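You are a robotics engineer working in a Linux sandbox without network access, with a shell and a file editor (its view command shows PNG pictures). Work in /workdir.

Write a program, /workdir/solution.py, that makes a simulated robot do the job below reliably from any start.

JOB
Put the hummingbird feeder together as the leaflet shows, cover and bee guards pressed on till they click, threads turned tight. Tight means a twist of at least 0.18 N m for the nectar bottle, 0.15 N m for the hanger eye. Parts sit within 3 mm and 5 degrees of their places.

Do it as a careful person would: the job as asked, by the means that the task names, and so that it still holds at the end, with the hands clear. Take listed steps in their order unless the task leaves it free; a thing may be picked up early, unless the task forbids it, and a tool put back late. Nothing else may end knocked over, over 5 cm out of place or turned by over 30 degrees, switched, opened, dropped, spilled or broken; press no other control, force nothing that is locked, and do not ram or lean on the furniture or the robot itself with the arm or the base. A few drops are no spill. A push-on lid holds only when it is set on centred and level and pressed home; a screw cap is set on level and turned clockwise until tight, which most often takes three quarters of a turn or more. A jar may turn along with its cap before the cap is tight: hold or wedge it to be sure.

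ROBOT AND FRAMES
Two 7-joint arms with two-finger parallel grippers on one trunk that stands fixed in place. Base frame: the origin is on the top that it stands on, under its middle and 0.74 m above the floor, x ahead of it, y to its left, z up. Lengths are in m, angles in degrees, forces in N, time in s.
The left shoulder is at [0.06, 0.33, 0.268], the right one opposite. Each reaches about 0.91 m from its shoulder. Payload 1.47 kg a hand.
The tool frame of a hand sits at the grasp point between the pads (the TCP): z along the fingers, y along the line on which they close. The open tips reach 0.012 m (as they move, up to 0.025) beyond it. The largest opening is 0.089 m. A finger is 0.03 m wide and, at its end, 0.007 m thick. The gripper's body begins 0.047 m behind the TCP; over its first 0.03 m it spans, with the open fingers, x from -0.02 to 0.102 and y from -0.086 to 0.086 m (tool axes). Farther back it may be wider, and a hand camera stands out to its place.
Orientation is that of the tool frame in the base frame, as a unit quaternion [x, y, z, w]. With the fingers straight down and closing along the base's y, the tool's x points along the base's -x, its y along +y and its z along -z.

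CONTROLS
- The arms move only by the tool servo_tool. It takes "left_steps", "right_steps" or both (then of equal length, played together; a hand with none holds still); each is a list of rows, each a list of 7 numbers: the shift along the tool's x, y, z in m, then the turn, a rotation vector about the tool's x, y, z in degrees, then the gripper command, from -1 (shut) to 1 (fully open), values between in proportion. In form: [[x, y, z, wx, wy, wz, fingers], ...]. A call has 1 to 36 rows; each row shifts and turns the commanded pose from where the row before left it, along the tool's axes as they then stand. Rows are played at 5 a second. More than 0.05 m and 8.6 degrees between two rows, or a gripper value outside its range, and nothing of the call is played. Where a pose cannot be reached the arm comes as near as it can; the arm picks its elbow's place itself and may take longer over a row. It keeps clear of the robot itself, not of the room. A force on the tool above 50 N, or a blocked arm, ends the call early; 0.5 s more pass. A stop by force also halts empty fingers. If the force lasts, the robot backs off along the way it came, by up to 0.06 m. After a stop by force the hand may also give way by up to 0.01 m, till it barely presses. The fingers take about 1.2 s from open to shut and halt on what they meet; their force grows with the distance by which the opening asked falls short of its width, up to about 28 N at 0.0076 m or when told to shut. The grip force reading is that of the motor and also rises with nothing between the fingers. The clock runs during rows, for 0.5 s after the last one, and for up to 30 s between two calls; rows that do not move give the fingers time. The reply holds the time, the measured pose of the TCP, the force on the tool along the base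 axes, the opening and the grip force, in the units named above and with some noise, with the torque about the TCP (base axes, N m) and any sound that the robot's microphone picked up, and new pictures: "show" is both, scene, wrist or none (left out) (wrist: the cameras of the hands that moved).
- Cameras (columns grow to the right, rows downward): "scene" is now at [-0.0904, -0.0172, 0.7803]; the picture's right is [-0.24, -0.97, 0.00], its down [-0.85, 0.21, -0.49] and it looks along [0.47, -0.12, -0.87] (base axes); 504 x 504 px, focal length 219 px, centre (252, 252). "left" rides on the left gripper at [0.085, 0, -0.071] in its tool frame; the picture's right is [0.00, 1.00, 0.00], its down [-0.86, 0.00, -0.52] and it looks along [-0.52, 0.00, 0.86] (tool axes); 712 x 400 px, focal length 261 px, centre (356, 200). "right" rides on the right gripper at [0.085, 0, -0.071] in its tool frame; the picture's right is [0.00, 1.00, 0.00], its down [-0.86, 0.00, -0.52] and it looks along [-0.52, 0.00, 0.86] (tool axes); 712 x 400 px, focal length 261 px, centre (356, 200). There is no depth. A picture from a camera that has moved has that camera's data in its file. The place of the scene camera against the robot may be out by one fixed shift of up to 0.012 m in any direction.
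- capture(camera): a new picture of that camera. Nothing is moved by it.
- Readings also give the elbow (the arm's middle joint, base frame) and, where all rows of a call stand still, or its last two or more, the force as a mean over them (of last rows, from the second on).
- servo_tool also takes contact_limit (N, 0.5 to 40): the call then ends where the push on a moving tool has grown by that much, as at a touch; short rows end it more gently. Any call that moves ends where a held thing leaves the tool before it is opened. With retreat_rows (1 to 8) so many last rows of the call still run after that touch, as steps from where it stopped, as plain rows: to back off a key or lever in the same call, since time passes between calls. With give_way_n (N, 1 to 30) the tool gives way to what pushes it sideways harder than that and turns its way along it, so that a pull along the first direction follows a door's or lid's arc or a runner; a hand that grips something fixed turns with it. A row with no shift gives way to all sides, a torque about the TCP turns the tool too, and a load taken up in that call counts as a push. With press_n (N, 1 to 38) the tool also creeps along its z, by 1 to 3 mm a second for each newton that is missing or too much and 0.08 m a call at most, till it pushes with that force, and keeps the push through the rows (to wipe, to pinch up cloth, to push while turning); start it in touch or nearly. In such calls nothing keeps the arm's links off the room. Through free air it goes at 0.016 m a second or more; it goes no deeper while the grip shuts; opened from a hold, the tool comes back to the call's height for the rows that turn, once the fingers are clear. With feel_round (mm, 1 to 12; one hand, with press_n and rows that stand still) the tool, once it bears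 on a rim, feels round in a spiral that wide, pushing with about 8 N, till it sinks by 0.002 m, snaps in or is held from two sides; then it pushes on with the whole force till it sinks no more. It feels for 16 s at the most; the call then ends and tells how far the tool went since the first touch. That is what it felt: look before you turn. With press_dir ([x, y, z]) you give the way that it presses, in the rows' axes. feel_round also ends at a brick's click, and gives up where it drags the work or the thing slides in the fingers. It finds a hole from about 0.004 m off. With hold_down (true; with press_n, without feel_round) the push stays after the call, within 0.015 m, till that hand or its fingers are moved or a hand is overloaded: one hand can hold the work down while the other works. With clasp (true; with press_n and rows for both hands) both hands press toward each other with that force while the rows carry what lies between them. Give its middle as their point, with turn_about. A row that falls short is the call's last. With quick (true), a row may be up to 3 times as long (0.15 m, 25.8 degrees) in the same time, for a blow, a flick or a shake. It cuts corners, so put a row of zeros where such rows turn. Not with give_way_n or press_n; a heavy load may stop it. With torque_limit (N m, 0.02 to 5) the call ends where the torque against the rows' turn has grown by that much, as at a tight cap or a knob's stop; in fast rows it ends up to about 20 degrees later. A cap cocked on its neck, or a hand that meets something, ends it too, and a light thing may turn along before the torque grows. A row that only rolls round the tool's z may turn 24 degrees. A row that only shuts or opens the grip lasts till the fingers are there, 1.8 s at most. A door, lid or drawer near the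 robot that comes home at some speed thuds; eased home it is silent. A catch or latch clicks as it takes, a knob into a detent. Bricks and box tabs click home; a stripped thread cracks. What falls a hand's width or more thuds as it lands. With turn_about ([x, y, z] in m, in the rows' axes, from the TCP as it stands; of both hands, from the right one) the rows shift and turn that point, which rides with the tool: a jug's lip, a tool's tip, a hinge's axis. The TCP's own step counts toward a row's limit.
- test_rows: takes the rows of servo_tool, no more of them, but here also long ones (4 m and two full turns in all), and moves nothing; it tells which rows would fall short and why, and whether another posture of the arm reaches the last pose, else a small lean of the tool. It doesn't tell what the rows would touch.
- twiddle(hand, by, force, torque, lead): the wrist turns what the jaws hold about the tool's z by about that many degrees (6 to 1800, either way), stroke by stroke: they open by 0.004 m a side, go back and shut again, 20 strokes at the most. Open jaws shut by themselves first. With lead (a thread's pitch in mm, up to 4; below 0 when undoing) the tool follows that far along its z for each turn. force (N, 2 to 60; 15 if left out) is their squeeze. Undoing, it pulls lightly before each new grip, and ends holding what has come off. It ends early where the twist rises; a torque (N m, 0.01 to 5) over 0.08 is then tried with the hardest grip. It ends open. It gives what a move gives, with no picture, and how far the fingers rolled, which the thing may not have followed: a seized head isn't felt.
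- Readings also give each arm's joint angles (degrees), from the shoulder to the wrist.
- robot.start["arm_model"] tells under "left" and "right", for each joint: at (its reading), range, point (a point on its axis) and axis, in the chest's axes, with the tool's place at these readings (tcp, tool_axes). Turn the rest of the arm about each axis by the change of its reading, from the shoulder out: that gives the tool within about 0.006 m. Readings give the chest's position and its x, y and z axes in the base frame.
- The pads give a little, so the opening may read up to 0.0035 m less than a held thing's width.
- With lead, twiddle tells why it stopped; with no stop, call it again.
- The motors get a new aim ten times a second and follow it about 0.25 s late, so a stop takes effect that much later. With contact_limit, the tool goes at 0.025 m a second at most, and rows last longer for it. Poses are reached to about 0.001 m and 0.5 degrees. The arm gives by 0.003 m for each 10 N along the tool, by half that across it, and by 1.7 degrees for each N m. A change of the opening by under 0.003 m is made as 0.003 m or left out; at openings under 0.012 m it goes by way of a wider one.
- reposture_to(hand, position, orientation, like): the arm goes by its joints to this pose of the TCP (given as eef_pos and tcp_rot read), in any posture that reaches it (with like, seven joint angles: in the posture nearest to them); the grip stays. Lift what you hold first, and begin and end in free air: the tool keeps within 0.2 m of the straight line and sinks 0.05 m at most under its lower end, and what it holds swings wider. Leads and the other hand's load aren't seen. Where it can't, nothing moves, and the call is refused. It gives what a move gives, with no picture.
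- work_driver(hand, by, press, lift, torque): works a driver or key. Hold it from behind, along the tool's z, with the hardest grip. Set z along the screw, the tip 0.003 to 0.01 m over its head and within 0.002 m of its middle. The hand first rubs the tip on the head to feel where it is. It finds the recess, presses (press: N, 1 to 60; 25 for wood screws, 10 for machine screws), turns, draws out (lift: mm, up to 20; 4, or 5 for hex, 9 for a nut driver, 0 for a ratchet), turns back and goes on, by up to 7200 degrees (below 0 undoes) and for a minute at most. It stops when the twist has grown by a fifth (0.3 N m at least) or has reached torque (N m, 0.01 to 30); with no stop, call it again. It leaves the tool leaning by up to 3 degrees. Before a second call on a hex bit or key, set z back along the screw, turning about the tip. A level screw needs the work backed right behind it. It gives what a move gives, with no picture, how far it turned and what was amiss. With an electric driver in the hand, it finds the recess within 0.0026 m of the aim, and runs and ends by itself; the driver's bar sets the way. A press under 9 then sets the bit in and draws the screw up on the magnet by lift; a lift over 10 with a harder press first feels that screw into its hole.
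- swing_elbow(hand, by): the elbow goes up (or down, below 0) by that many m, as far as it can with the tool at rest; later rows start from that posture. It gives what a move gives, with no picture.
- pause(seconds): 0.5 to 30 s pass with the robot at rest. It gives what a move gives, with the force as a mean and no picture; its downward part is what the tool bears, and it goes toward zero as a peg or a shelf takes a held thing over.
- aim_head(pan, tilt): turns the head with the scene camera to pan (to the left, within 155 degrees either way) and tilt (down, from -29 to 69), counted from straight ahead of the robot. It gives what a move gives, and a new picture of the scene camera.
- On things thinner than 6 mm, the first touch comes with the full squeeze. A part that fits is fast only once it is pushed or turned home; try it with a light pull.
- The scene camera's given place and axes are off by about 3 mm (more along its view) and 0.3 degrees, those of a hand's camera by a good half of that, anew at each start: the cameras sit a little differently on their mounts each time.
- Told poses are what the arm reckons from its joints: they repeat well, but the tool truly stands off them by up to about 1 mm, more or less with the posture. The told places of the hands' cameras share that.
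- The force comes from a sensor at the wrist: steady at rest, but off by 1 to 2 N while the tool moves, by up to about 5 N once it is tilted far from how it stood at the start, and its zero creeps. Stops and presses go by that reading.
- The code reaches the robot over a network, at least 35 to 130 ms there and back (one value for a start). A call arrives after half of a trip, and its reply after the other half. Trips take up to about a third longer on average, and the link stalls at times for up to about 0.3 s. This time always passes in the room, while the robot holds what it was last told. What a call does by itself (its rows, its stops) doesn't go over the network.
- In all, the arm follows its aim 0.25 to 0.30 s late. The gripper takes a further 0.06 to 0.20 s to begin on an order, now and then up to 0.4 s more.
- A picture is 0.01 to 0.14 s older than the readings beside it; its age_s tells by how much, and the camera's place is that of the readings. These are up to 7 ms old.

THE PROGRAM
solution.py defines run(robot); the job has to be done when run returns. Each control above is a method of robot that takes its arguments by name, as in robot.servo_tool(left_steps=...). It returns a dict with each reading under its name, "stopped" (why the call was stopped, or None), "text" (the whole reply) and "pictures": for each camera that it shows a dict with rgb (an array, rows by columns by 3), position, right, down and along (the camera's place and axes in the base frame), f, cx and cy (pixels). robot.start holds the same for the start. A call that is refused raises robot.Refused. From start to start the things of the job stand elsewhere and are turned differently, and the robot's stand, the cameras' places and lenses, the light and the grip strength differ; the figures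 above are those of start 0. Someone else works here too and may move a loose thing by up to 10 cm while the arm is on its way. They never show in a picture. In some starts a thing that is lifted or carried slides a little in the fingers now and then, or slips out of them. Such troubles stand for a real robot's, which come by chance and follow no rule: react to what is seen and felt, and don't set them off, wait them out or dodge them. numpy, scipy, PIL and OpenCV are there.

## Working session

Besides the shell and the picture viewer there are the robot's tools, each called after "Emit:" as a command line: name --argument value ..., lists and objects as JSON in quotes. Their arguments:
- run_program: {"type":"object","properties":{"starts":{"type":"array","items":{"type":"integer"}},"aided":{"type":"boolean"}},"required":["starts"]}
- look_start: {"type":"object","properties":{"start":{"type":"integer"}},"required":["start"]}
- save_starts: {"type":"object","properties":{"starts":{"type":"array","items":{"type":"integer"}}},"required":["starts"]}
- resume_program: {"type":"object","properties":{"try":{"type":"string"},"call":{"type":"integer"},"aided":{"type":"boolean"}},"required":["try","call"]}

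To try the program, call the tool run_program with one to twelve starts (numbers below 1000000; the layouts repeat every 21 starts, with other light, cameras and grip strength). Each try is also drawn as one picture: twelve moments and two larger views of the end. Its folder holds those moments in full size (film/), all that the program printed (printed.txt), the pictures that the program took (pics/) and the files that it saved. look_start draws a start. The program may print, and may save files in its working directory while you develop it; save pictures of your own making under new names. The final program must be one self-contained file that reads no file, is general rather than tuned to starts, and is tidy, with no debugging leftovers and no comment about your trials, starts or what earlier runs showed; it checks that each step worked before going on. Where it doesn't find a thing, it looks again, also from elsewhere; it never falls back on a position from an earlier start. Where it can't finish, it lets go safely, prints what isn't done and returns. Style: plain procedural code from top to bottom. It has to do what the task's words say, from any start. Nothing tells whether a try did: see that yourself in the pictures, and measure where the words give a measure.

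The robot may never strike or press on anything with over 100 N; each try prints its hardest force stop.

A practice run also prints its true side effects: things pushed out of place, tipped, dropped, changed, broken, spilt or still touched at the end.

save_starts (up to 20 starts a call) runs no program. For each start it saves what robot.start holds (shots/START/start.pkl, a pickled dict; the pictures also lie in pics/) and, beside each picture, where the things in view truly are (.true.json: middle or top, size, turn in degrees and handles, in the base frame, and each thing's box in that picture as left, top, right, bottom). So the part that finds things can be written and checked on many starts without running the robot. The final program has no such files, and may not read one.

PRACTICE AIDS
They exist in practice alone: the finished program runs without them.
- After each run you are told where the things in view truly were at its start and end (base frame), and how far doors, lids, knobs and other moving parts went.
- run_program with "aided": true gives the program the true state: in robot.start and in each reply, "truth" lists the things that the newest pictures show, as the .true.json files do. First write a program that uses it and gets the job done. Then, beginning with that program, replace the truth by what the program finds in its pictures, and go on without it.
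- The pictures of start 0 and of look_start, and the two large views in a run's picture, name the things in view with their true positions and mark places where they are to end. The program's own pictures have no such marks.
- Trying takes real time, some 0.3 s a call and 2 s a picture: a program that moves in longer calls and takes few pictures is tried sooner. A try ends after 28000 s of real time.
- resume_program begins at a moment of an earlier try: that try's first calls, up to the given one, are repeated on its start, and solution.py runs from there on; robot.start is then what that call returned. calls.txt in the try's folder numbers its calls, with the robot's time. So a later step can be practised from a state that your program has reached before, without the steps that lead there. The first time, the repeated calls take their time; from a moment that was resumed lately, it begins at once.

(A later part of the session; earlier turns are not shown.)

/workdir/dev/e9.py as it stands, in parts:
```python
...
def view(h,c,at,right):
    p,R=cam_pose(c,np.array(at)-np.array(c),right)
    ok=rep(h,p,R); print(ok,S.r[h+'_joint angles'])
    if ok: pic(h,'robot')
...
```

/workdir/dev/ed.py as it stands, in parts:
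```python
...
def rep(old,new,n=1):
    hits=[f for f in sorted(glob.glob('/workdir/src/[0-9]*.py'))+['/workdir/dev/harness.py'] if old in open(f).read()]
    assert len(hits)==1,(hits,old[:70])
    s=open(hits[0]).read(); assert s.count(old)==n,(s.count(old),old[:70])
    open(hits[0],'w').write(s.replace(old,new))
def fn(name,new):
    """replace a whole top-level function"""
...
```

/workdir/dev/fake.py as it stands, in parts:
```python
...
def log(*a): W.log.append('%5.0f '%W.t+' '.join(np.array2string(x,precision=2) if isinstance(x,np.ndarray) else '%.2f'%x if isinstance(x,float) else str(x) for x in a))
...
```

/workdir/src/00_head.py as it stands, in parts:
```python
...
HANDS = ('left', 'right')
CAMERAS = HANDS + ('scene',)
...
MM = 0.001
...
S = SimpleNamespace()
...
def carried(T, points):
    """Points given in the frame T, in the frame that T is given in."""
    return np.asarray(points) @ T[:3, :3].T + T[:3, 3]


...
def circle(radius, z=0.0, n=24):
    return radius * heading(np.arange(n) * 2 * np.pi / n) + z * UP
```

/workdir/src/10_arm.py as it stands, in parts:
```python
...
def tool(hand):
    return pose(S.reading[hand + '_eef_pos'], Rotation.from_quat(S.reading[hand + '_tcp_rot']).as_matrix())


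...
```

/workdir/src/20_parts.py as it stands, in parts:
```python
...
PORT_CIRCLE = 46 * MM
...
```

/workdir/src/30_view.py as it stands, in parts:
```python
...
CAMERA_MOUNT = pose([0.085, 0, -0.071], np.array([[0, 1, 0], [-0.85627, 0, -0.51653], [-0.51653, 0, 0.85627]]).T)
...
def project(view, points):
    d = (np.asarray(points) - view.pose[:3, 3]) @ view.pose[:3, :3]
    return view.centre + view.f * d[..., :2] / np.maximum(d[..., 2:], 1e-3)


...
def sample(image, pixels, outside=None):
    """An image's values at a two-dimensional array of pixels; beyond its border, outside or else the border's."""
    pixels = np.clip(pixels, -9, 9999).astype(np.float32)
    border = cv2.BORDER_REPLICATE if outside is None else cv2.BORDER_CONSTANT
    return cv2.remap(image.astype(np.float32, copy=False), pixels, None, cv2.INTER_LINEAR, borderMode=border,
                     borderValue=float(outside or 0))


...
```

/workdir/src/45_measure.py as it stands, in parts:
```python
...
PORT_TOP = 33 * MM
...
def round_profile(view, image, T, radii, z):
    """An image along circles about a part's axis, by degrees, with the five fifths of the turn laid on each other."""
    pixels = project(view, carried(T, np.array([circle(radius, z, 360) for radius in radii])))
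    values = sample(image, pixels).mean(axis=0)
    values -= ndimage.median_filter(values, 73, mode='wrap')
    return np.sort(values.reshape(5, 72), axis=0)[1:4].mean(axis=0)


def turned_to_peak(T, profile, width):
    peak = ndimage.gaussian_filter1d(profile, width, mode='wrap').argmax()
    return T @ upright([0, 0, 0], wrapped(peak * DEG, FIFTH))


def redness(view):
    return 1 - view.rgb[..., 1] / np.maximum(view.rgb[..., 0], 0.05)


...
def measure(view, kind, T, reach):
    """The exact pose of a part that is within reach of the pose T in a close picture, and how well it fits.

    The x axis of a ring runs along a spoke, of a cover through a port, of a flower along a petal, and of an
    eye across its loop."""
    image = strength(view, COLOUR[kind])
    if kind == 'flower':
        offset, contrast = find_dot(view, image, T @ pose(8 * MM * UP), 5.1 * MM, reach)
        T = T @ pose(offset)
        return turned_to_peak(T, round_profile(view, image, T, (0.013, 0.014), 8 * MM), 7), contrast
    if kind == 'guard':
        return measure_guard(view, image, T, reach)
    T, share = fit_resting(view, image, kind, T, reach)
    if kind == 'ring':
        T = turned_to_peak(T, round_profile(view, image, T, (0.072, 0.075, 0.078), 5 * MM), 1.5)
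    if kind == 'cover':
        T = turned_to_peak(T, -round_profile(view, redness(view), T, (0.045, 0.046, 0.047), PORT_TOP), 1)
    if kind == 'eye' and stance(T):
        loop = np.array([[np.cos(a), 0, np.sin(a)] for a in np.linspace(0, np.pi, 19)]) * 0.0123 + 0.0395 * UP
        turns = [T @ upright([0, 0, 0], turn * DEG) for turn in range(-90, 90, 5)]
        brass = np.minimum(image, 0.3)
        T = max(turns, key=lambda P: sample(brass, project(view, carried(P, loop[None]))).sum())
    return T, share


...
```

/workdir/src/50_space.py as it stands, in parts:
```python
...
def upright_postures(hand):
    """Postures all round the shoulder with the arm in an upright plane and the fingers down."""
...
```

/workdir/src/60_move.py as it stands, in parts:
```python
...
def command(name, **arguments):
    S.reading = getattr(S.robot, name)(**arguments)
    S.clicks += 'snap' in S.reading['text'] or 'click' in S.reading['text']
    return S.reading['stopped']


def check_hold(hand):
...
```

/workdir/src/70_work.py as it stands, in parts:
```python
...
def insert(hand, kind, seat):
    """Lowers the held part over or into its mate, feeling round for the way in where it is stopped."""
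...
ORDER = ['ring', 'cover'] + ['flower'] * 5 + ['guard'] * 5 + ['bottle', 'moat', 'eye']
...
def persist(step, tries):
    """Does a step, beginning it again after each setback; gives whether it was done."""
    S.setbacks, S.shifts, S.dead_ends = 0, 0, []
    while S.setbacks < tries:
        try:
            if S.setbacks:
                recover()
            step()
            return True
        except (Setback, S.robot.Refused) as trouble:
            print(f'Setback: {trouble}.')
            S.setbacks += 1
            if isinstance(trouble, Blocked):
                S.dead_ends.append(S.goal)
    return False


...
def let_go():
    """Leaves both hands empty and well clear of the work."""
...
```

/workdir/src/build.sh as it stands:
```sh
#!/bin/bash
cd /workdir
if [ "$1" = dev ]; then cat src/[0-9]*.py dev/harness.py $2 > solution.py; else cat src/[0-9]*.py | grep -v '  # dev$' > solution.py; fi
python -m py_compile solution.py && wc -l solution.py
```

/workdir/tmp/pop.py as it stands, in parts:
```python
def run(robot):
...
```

```bash
cd /workdir; cat > tmp/e1.py <<'EOF'
import sys
sys.path.insert(0,'dev')
from ed import *
rep('''        T = turned_to_peak(T, -round_profile(view, redness(view), T, (0.045, 0.046, 0.047), PORT_TOP), 1)
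''','''        T = turned_to_peak(T, port_profile(view, T), 1)
''')
rep('''def turned_to_peak(T, profile, width):''','''def port_profile(view, T):
    """How much the picture shows dark dots at the tops of a cover's ports, by degrees over a fifth of the turn."""
    spots, contrasts = np.vstack([circle(0.7 * MM, 0, 3), circle(3.2 * MM, 0, 8)])[:, None], []
    for radius in PORT_CIRCLE + np.array([-0.7, 0, 0.7]) * MM:
        red = sample(view.rgb[..., 0], project(view, carried(T, circle(radius, PORT_TOP, 360) + spots)))
        contrasts.append(1 - red[:3].mean(axis=0) / (red[3:].min(axis=0) + 0.01))
    return np.max(contrasts, axis=0).clip(0).reshape(5, 72).sum(axis=0)


def turned_to_peak(T, profile, width):''')
EOF
python tmp/e1.py; cat dev/ed.py; cat dev/harness.py; grep -h "pop" runs/027*/log.txt | head -5
```

```text
import glob
def rep(old,new,n=1):
    hits=[f for f in sorted(glob.glob('/workdir/src/[0-9]*.py'))+['/workdir/dev/harness.py'] if old in open(f).read()]
    assert len(hits)==1,(hits,old[:70])
    s=open(hits[0]).read(); assert s.count(old)==n,(s.count(old),old[:70])
    open(hits[0],'w').write(s.replace(old,new))
def fn(name,new):
    """replace a whole top-level function"""
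    import re
    for f in sorted(glob.glob('/workdir/src/[0-9]*.py')):
        s=open(f).read(); m=re.search(r'^def %s\(.*?(?=^\n\n\S|\Z)'%name,s,re.S|re.M)
        if m:
            tail=s[m.end():]
            body=new.strip('\n')+'\n' if new.strip() else ''
            if not body: tail=tail[2:]
            elif not tail: body+='\n\n'
            open(f,'w').write(s[:m.start()]+body+tail); return
    assert 0,name


# ================================================================ development harness
import pickle, copy, time, traceback, os
_SHORT={'feeder basin':'basin','perch ring':'ring','feeder flower':'flower','ant moat':'moat','feeder cover':'cover','bee guard':'guard','nectar bottle':'bottle','hanger eye':'eye','leaflet':'leaflet'}
_LOG=open('log.txt','w'); _SNAP=[]; _TR={'list':[]}; _N={'pic':0,'call':0}
def _fmt(x):
    if isinstance(x,np.ndarray): return np.array2string(x,precision=1 if np.abs(x).max(initial=0)>9 else 2,suppress_small=True,max_line_width=200,separator=',').replace(' ','')
    if isinstance(x,(float,np.floating)): return '%.3g'%x if abs(x)<10 else '%.1f'%x
    if isinstance(x,(list,tuple)): return '('+' '.join(map(_fmt,x))+')'
    return str(x)
def _log(*a):
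    print('%6.1f c%d p%d'%(S.reading['t'],_N['call'],_N['pic']),*map(_fmt,a),file=_LOG,flush=True)
def _near(kind,p):
    c=[t for t in _TR['list'] if _SHORT.get(t['name'])==kind]
    return min(c,key=lambda t:np.linalg.norm(np.array(t['centre'])-p)) if c else None
def _check(what,x):
    if what in('gripped',): _log(what,x.kind,'w',opening(S.last_hand)/MM,'tcp',tool(S.last_hand)[:3,3]/MM,'F',S.reading[S.last_hand+'_grasp_force'])
    if what=='load':
        p=middle_of(x.kind,tool(x.hand)@x.pose); t=_near(x.kind,p)
        if t: _log('   true-believed load (tool axes)',(np.array(t['centre'])-p)@tool(x.hand)[:3,:3]/MM,'tilt',t.get('tilt'))
    if what=='feeder':
        t=_near('basin',x[:3,3]); c=_near('cover',x[:3,3])
        if t: _log('   true-believed feeder',(np.array(t['centre'])-x[:3,3])[:2]/MM, 'cover' ,c and (np.array(c['centre'])-x[:3,3])[:2]/MM, c and wrapped((c['yaw']+90)*DEG-yaw_of(x[:3,0]),FIFTH)/DEG)
    if what=='hover':
        h=S.held.hand; _log('hover err',((tool(h)@S.held.pose)-x)[:2,3]/MM)
S.log=_log; S.check=_check
_CALLS=[]; _KNOWN=[]
def _news():
    b=_near('basin',np.zeros(3))
    for t in _TR['list']:
        k=_SHORT.get(t['name']); p=np.array(t['centre'])
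        if k is None or any(k==a and np.linalg.norm(p-q)<0.006 for a,q in _KNOWN): continue
        if S.held is not None and k==S.held.kind and np.linalg.norm(p-tool(S.held.hand)[:3,3])<0.12: continue
        _KNOWN.append((k,p)); on=b is not None and k!='basin' and flat_distance(p,b['centre'])<0.05 and (t.get('tilt') or 0)<3
        if getattr(S,'begun',0) and not on: _log('NEW',k,p/MM,'tilt',t.get('tilt'))
class _Robot:
    def __init__(self,r): self.r=r; self.start=r.start; self.Refused=r.Refused
    def __getattr__(self,n):
        f=getattr(self.r,n)
        def call(**k):
            _N['call']+=1; out=f(**k)
            if out.get('truth') is not None and out.get('pictures'): _TR['list']=out['truth']; _news()
            if 'left_joint angles' in out: _CALLS.append((n,k,{a:b for a,b in out.items() if a not in('pictures','truth')}))
            if out.get('stopped') and 'as was asked' not in out['stopped'] and 'amount asked' not in out['stopped']: _log('STOP',n,out['stopped'])
            if S.held is not None and 'left_gripper_width' in out:
                w=out[S.held.hand+'_gripper_width']
                if abs(w-_N.get('w',w))>0.0008 and _N.get('id')==id(S.held): _log('WIDTH',n,_N['w']/MM,w/MM)
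                _N['w']=w; _N['id']=id(S.held)
            for l in out.get('text','').split('\n'):
                if 'heard' in l or 'short' in l: _log('TEXT',l[:200])
            for cam,p in (out.get('pictures') or {}).items():
                _N['pic']+=1; p['_n']=_N['pic']
                rd={a:b for a,b in (out if 't' in out and 'left_eef_pos' in out else S.reading).items() if a not in('pictures','text','truth')}
                st={a:copy.deepcopy(b) for a,b in vars(S).items() if a not in('robot','log','check','reading','upright','cells','random')}
                _SNAP.append(dict(n=_N['pic'],call=_N['call'],cam=cam,pic={a:b for a,b in p.items() if a!='rgb'},reading=rd,state=st,truth=out.get('truth')))
            return out
        return call
def _wrap(name,show):
    f=globals()[name]
    def g(*a,**k):
        _log('>',name,*show(*a,**k)); S.begun=getattr(S,'begun',0) or name=='mount'
        try: return f(*a,**k)
        except Setback as e:
            if not getattr(e,'told',0): _log('SETBACK',e); e.told=1; _SNAP.append(dict(n=-1,state={a:copy.deepcopy(b) for a,b in vars(S).items() if a not in('robot','log','check','upright','reading')},reading={a:b for a,b in S.reading.items() if a!='pictures'}))
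            raise
    globals()[name]=g
_wrap('pick_up',lambda t,p:(t.kind,t.pose[:2,3],p.hand,'lean',p.lean,'cost',p.cost,p.postures[0]/DEG))
_wrap('set_down',lambda t,e:(list(t),e)); _wrap('put_on',lambda:(S.held.kind,S.held.hand)); _wrap('search',lambda k:(k,)); _wrap('mount',lambda k:(k,'=========',[(t.kind[:2],*np.round(t.pose[:2,3]*100).astype(int).tolist()) for t in S.things] if not S.mounted else '')); _wrap('recover',lambda:()); _wrap('clear_round',lambda t:(t.kind,)); _wrap('look_closer',lambda t:(t.kind,t.pose[:2,3])); _wrap('shift',lambda t,h,l=None:(t.kind,l))
_wrap('follow',lambda h,p:(h,len(p)-1,p[-1]/DEG))
_run=run
def run(robot):
    t0=time.process_time()
    try: _run(_Robot(robot))
    except Exception:
        print(traceback.format_exc()[-1500:]); print(traceback.format_exc(),file=_LOG)
    _log('END cpu',time.process_time()-t0); print('t',S.reading['t'],'calls',_N['call'],'pics',_N['pic'],'cpu %.0f'%(time.process_time()-t0))
    pickle.dump(_SNAP,open('snap.pkl','wb')); pickle.dump(_CALLS,open('calls.pkl','wb'))
 805.9 c537 p64 TEXT heard: pop
 824.0 c537 p64 TEXT heard: pop
1138.9 c666 p82 TEXT heard: pop
 872.9 c557 p66 TEXT heard: pop
 815.3 c530 p64 TEXT heard: pop
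```

```bash
cd /workdir; cat dev/fake.py
```

```text
# offline logic test: python fake.py seed...   (seed<21: true layout; else a shuffled layout with troubles)
import os; os.environ['OMP_NUM_THREADS']=os.environ['OPENBLAS_NUM_THREADS']='1'
exec(open('/workdir/dev/load.py').read())
cv2.setNumThreads(1)
import copy, traceback, io, contextlib
W=SimpleNamespace()
def size_of(t): return [(t.pose[:3,3],RADIUS[t.kind])] if stance(t.pose) else [(carried(t.pose,z*HEIGHT[t.kind]*UP),RADIUS[t.kind]) for z in (0.1,0.3,0.5,0.7,0.9)]
def room_for(t,others):
    g=[]; F=leaflet_faces(W.leaflet); low=FIXED_SPHERES[FIXED_SPHERES[:,2]<0.1]
    for p,r in size_of(t):
        p=p*[1,1,0]
        g+=[(W.table[:,2]-W.table[:,:2]@p[:2]).min()-r,(F[:,:3]@p+F[:,3]).max()-r-0.02,(flat_distance(low[:,:3],p)-low[:,3]).min()-r+0.01]
        g+=[flat_distance(p,p2)-r-(0.0905 if o.kind=='basin' and W.on else r2) for o in others if o is not t for p2,r2 in size_of(o)]
    return min(g)
def far(t): return min(flat_distance(middle_of(t.kind,t.pose),SHOULDER[h]) for h in HANDS)
def newpose(kind,p,rng):
    y=rng.uniform(0,7); return lying(kind,p,y) if kind in('bottle','eye') else upright(np.r_[p[:2],0],y)
def make(seed):
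    rng=W.rng=np.random.default_rng(seed); L=seed%21; world(L); W.table,W.leaflet,W.things=S.table,S.leaflet,S.things; W.on=[]
    if seed>=21:
        old=[middle_of(t.kind,t.pose) for t in W.things]; new=[]
        for t in sorted(W.things,key=lambda t:-RADIUS[t.kind]):
            for _ in range(3000):
                p=(middle_of(t.kind,t.pose) if t.kind=='basin' else old[rng.integers(len(old))])+rng.normal(0,0.07,3); t.pose=newpose(t.kind,p,rng)
                if room_for(t,new)>0.025 and far(t)<0.8: break
            new.append(t)
    r=rawviews(L)[0][1]; W.q={h:np.radians(r[h+'_joint angles']) for h in HANDS}; W.cmd={h:tool_at(h,W.q[h]) for h in HANDS}
    W.w=dict.fromkeys(HANDS,WIDE_OPEN); W.held=None; W.t=0; W.calls=0; W.pics=0; W.log=[]; W.twist=0; W.hits={}; W.high=0; W.sunk=0
    W.moves=set(rng.choice(40,2)) if seed>=21 else set(); W.slip=0.01 if seed>=21 and rng.random()<0.4 else 0
    W.scene={i:rawviews(L)[k][0] for i,k in ((None,0),(110,3),(-110,4),(0,5))}; W.pan=0
def log(*a): W.log.append('%5.0f '%W.t+' '.join(np.array2string(x,precision=2) if isinstance(x,np.ndarray) else '%.2f'%x if isinstance(x,float) else str(x) for x in a))
def basin(): return next((t for t in W.things if t.kind=='basin'),None)
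def truthful(f):
    keep=S.table,S.leaflet,S.things,S.mounted; S.table,S.leaflet,S.things,S.mounted=W.table,W.leaflet,W.things,W.on
    try: return f()
    finally: S.table,S.leaflet,S.things,S.mounted=keep
def collide(h,q,travel):
    p=tool_at(h,q[-1])[:3,3]; skip=[] if travel else [t for t in W.things if flat_distance(middle_of(t.kind,t.pose),p)<RADIUS[t.kind]+0.04]
    g=truthful(lambda:gaps_of(h,q,hand_shape(W.w[h],W.held if W.held and W.held.hand==h else None),skip,False,standing_spheres(OTHER[h],W.q[OTHER[h]]))).min(0)
    for n,x,lim in zip('wall leaflet floor things self fixed ownbase other'.split(),g,(0.008,0.015,0.06,0.003,0.01,0.005,0.005,0.03)):
        if x<-lim: W.hits[n]=min(W.hits.get(n,0),round(float(x+lim),3)); log('HIT',n,h,float(x+lim),p)
def drop(h):
    ld=W.held; T=tool_at(h,W.q[h])@ld.pose; W.held=None; b=basin()
    if b and T[2,2]>0.99 and abs(T[2,3]-SEAT.get(ld.kind,9))<0.012 and seat_here(ld.kind,T): 
        if ld.kind in TIGHT and W.twist==0: W.loose=ld; W.screwed=T; return
        W.on.append((ld.kind,np.linalg.inv(b.pose)@T)); W.twist=0; W.sunk=0; return
    t=SimpleNamespace(kind=ld.kind,pose=upright(T[:3,3]*[1,1,0],yaw_of(T[:3,0])) if T[2,2]>0.95 else lying(ld.kind,middle_of(ld.kind,T),yaw_of(T[:3,2])) if ld.kind in LYING_HEIGHT else upright(T[:3,3]*[1,1,0]))
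    if carried(T,np.vstack(SOLIDS[ld.kind]))[:,2].min()>0.01:
        for k in range(999):
            t.pose=newpose(t.kind,T[:3,3]+W.rng.normal(0,0.01+k*0.001,3),W.rng)
            if room_for(t,W.things)>0.005: break
        log('FELL',t.kind,T[:3,3],t.pose[:3,3])
    W.things.append(t)
def seat_here(kind,T):
    b=basin()
    if b is None or kind=='basin': return False
    return min(flat_distance(T[:3,3],port_pose(b.pose,k,0)[:3,3] if kind in('flower','guard') else b.pose[:3,3]) for k in range(5))<0.003
class Refused(Exception): pass
class Fake:
    Refused=Refused
    def read(s,stopped=None,text='',pics=None):
        r=dict(t=W.t,stopped=stopped,text=text,pictures=pics or {}); W.calls+=1
        if W.calls>4000: raise RuntimeError('too many calls')
        for h in HANDS:
            T=tool_at(h,W.q[h]); r.update({h+'_eef_pos':T[:3,3],h+'_tcp_rot':Rotation.from_matrix(T[:3,:3]).as_quat(),h+'_joint angles':W.q[h]/DEG,h+'_gripper_width':W.w[h],h+'_ft_torque':[0,0,W.twist],h+'_wrist_force':[0,0,0]})
        return r
    def pic(s,cam):
        W.pics+=1
        if cam=='scene':
            c=W.scene[0]; R=turn_about_axis(2,W.pan*DEG); o=np.array([-0.15,0,0])
            return dict(rgb=np.full((504,504,3),120,np.uint8),f=219,cx=252,cy=252,position=o+R@(c['position']-o),right=R@c['right'],down=R@c['down'],along=R@c['along'])
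        return dict(rgb=np.full((400,712,3),120,np.uint8),f=261,cx=356,cy=200)
    def capture(s,camera):
        if W.pics-14 in W.moves and S.held is None:
            p=tool_at(camera,W.q[camera])[:3,3]; t=min(W.things,key=lambda t:flat_distance(t.pose[:3,3],p)); old=t.pose
            for _ in range(99):
                t.pose=shifted(old,heading(W.rng.uniform(0,7))*W.rng.uniform(0.04,0.1))
                if room_for(t,W.things)>0.02 and far(t)<0.8 and not(t.kind=='basin' and W.on): log('MOVED',t.kind,t.pose[:3,3]); break
            else: t.pose=old
        return dict(pictures={camera:s.pic(camera)})
    def aim_head(s,pan,tilt): W.pan=pan; W.t+=2; return s.read(pics={'scene':s.pic('scene')})
    def slip(s,h):
        if W.held and W.held.hand==h and W.rng.random()<W.slip*3: drop(h); W.w[h]=0; return 'the held thing left the tool'
    def reposture_to(s,hand,position,orientation,like):
        q=np.radians(like); line=joint_line(W.q[hand],q); collide(hand,line,True); W.t+=0.8+np.abs(q-W.q[hand]).max()/0.9
        if W.held and W.held.hand==hand: W.high=max(W.high,link_frames(hand,line)[0][:,7,2].max())
        W.q[hand]=q; W.cmd[hand]=tool_at(hand,q); return s.read(s.slip(hand))
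    def put(s,h,T):
        q=steered(h,W.q[h][None],T)[0]
        if (q>JOINT_MIN).all() and (q<JOINT_MAX).all(): W.q[h]=q; return True
    def servo_tool(s,left_steps=None,right_steps=None,contact_limit=None,press_n=None,torque_limit=None):
        h='left' if left_steps else 'right'; rows=left_steps or right_steps; stopped=None; text=''; qs=[W.q[h]]; W.t+=0.6; ld=W.held if W.held and W.held.hand==h else None
        for row in rows:
            assert np.linalg.norm(row[:3])<=0.05 and (np.linalg.norm(row[3:6])<=8.6 or (abs(row[3])+abs(row[4])<1e-3 and abs(row[5])<=24) or log('BIGTURN',row)),row
            W.t+=0.2; T=W.cmd[h]=W.cmd[h]@pose(row[:3],Rotation.from_rotvec(np.radians(row[3:6])).as_matrix())
            if ld:
                P=T@ld.pose; k=ld.kind; seated=seat_here(k,P)
                if seated and press_n and k in CLICK_FORCE and press_n>=20 and not W.sunk: W.sunk=LAST_WAY[k]; text='snap'
                if seated and press_n and k in TIGHT:
                    W.sunk=min(LAST_WAY[k],W.sunk+row[5]/360*0.004)
                    if W.sunk==LAST_WAY[k]: W.twist=0.3; stopped='torque' if torque_limit else None
                gap=P[2,3]-(SEAT[k]+LAST_WAY[k]*(k!='ring')-W.sunk) if seated else carried(P,np.vstack(SOLIDS[k]))[:,2].min()
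                if press_n or (gap<-1e-4 and contact_limit): T=W.cmd[h]=shifted(T,-min(gap,0.01)*UP); stopped=stopped or (None if press_n else 'touch')
            if not s.put(h,T): log('SHORT',h,T[:3,3],W.q[h]/DEG)
            qs.append(W.q[h])
            if stopped: break
        want=(rows[-1][6]+1)/2*WIDE_OPEN; T=tool_at(h,W.q[h]); collide(h,np.array(qs),False)
        if ld and want>ld.width: drop(h); ld=None
        if not ld:
            W.w[h]=want
            if want==0 and getattr(W,'loose',None): W.held=W.loose; W.loose=None; W.held.pose=np.linalg.inv(T)@W.screwed; W.w[h]=W.held.width
            elif want==0:
                for t in W.things:
                    if any(np.abs(o.tool-T)[:3,3].max()<0.005 for o in grip_options(t.kind,t.pose,[round(np.arcsin(np.clip(T[2,0],-1,1))/DEG),W.lean])):
                        W.held=load_for(h,t,T); W.w[h]=W.held.width; W.things=[x for x in W.things if x is not t]; break
        if stopped: W.cmd[h]=T
        return s.read(stopped,text)
def all_parts(): return [(t.kind,t.pose) for t in W.things]+[(k,basin().pose@T) for k,T in W.on]
def colour_mask(view,colour):
    m=np.zeros(view.rgb.shape[:2],bool)
    for k,T in all_parts():
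        if COLOUR[k]==colour: m|=silhouette(view,SOLIDS[k],T)&~(silhouette(view,RING_HOLE,T) if k=='ring' else np.False_)
    return m
def nearest(view,kind,T,d):
    for k,P in all_parts():
        if k==kind and np.linalg.norm(middle_of(k,P)-middle_of(k,T))<d and np.abs(project(view,middle_of(k,P))/view.centre-1).max()<0.9: return P
def has_socket(view,T): return nearest(view,'cover',T,0.05) is not None
def measure(view,kind,T,reach):
    P=nearest(view,kind,T,0.012); return (T,0) if P is None else (P,0.9)
def shows(view,kind,T): return float(nearest(view,kind,T,0.008) is not None)
def measure_hanging(view,load): return load.pose,0.9
def has_slid(view,load): return False
def has_hole(view,T): return True
def measure_feeder(view,T,kind,port):
    P=basin().pose
    if flat_distance(P[:3,3],T[:3,3])>0.012: return None
    top=[x for k,x in W.on if k in('ring','cover')]
    if top:
        P=upright(P[:3,3],yaw_of(T[:3,0])+wrapped(yaw_of((P@top[-1])[:3,0])-yaw_of(T[:3,0]),FIFTH))
        W.on[:]=[(k,np.linalg.inv(P)@basin().pose@x) for k,x in W.on]; basin().pose=P; return P
    return upright(P[:3,3],yaw_of(T[:3,0]))
def calibrate(hand,view): pass
def find_table(v): return W.table
def find_leaflet(v): return W.leaflet
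def _wrap(name,show):
    f=globals()[name]
    def g(*a,**k):
        log('>',name,*show(*a,**k))
        try: return f(*a,**k)
        except Setback as e:
            if not getattr(e,'told',0):
                log('SETBACK',e); e.told=1; W.setbacks.append(str(e)); pickle.dump({a:b for a,b in vars(S).items() if a not in('robot','log','check')},open('/workdir/tmp/fake/%d_%d.pkl'%(W.seed,len(W.setbacks)),'wb'))
            raise
    globals()[name]=g
def _pk(t,p): W.lean=p.lean; return t.kind,t.pose[:2,3],p.hand,'lean',p.lean,'cost',float(p.cost),(p.postures[0]/DEG).astype(int)
_wrap('pick_up',_pk); _wrap('set_down',lambda t,e:(list(t),e)); _wrap('put_on',lambda:(S.held.kind,S.held.hand)); _wrap('search',lambda k:(k,)); _wrap('mount',lambda k:(k,'=====')); _wrap('shift',lambda t,h:(t.kind,t.pose[:3,3])); _wrap('recover',lambda:()); _wrap('clear_round',lambda t:(t.kind,)); _wrap('look_closer',lambda t:(t.kind,))
_wrap('follow',lambda h,p:(h,len(p)-1,(p[-1]/DEG).astype(int)))
def trial(seed):
    make(seed); W.seed=seed; W.setbacks=[]; W.loose=None; R=Fake(); R.start=R.read(pics={c:R.pic(c) for c in CAMERAS}); S.log=S.check=lambda *a:None; t0=time.process_time(); out=io.StringIO()
    try:
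        with contextlib.redirect_stdout(out): run(R)
    except Exception: log(traceback.format_exc()); W.setbacks.append('EXC '+traceback.format_exc().strip().split('\n')[-1][:80])
    open('/workdir/tmp/fake/%d.txt'%seed,'w').write('\n'.join(W.log)+'\n')
    sb={}; [sb.__setitem__(x,sb.get(x,0)+1) for x in W.setbacks]
    return '%d %s n=%d t=%.0f cpu=%.0f high=%.2f shifts=%d search=%d %s %s'%(seed,'ok' if len(W.on)==15 else 'FAIL',len(W.on),W.t,time.process_time()-t0,W.high,sum('> shift' in l for l in W.log),sum('> search' in l for l in W.log),W.hits or '',sb or '')
if __name__=='__main__':
    os.makedirs('/workdir/tmp/fake',exist_ok=True)
    from multiprocessing import Pool
    seeds=[s for a in sys.argv[1:] for s in (range(*map(int,a.split(':'))) if ':' in a else [int(a)])]
    with Pool(2) as p:
        for r in p.imap(trial,seeds): print(r,flush=True)
```

```bash
cd /workdir; cat > tmp/e2.py <<'EOF'
import sys
sys.path.insert(0,'dev')
from ed import *
rep('''    S.clicks += 'snap' in S.reading['text'] or 'click' in S.reading['text']
''','''    S.clicks += 'snap' in S.reading['text'] or 'click' in S.reading['text']
    if 'heard: pop' in S.reading['text']:
        S.faults.append('a catch that has popped open')
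''')
rep('''        except (Setback, S.robot.Refused) as trouble:
            print(f'Setback: {trouble}.')
''','''        except (Setback, S.robot.Refused, ValueError, LookupError, ArithmeticError, cv2.error) as trouble:
            print(f'Setback: {trouble}.')
            isinstance(trouble, Setback) or S.log('EXCEPTION', traceback.format_exc())  # dev
''')
fn('run','''def run(robot):
    vars(S).update(
        robot=robot, reading=robot.start, random=np.random.default_rng(0), clicks=0, shifts=0, setbacks=0,
        things=[], mounted=[], faults=[], dead_ends=[], falls={}, held=None, site=np.zeros(3), feeder_yaw=0.0,
        last_hand='right', goal=('right', np.zeros(7)), fingers=dict.fromkeys(HANDS, 1.0),
        upright={hand: upright_postures(hand) for hand in HANDS}, leaflet=None,
        table=np.array([[1, 0, 0.3], [0, 1, 0.25], [-1, 0, 0.15], [0, -1, 0.25]]),
        table_colour=dict.fromkeys(CAMERAS, np.full(3, 120.)),
        mount=dict.fromkeys(HANDS, CAMERA_MOUNT), mountings={hand: [] for hand in HANDS})
    S.aim = {hand: tool(hand) for hand in HANDS}
    if persist(survey, 1):
        for kind in ORDER:
            if not persist(lambda: mount(kind), 15):
                break
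        let_go()
    left_over = S.faults + ORDER[len(S.mounted):]
    print('Not done: ' + ', '.join(left_over) if left_over else 'The feeder is assembled.')
''')
EOF
python tmp/e2.py
sed -i "s/_wrap('shift',lambda t,h:(t.kind,t.pose\[:3,3\]))/_wrap('shift',lambda t,h,l=None:(t.kind,t.pose[:3,3],l))/" dev/fake.py
src/build.sh dev; cd dev; time timeout 570 python fake.py 0:21
```

```text
2330 solution.py
0 ok n=15 t=770 cpu=39 high=0.27 shifts=6 search=0  {'the eye needs another grip': 1}
1 ok n=15 t=659 cpu=30 high=0.27 shifts=2 search=0  
2 ok n=15 t=749 cpu=35 high=0.27 shifts=5 search=0  
3 ok n=15 t=781 cpu=38 high=0.27 shifts=6 search=0 {'wall': -0.004} 
4 ok n=15 t=772 cpu=69 high=0.27 shifts=4 search=0  {'no free way for the right arm': 1}
5 ok n=15 t=701 cpu=30 high=0.27 shifts=5 search=0  
6 ok n=15 t=756 cpu=48 high=0.27 shifts=5 search=0  
7 ok n=15 t=696 cpu=45 high=0.27 shifts=3 search=0  
8 ok n=15 t=750 cpu=34 high=0.28 shifts=5 search=0  
9 ok n=15 t=715 cpu=31 high=0.27 shifts=4 search=0  
10 ok n=15 t=808 cpu=43 high=0.33 shifts=4 search=0  {'no place to set the bottle down': 1}
11 ok n=15 t=664 cpu=25 high=0.27 shifts=2 search=0  
12 ok n=15 t=827 cpu=51 high=0.32 shifts=5 search=0  
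13 ok n=15 t=719 cpu=44 high=0.33 shifts=5 search=0  {'the flower needs another grip': 1, 'no place to set the bottle down': 1}
14 ok n=15 t=644 cpu=25 high=0.27 shifts=2 search=0  
15 ok n=15 t=722 cpu=41 high=0.27 shifts=3 search=0  
16 ok n=15 t=813 cpu=51 high=0.27 shifts=5 search=0  
17 ok n=15 t=693 cpu=42 high=0.27 shifts=3 search=0  {'no free way for the left arm': 1}
18 ok n=15 t=667 cpu=28 high=0.28 shifts=2 search=0  
19 ok n=15 t=802 cpu=58 high=0.45 shifts=5 search=0  {'the ring cannot be mounted with this grip': 1}
20 ok n=15 t=736 cpu=49 high=0.93 shifts=3 search=0  
real	7m20.840s
user	14m17.326s
sys	0m1.766s
```

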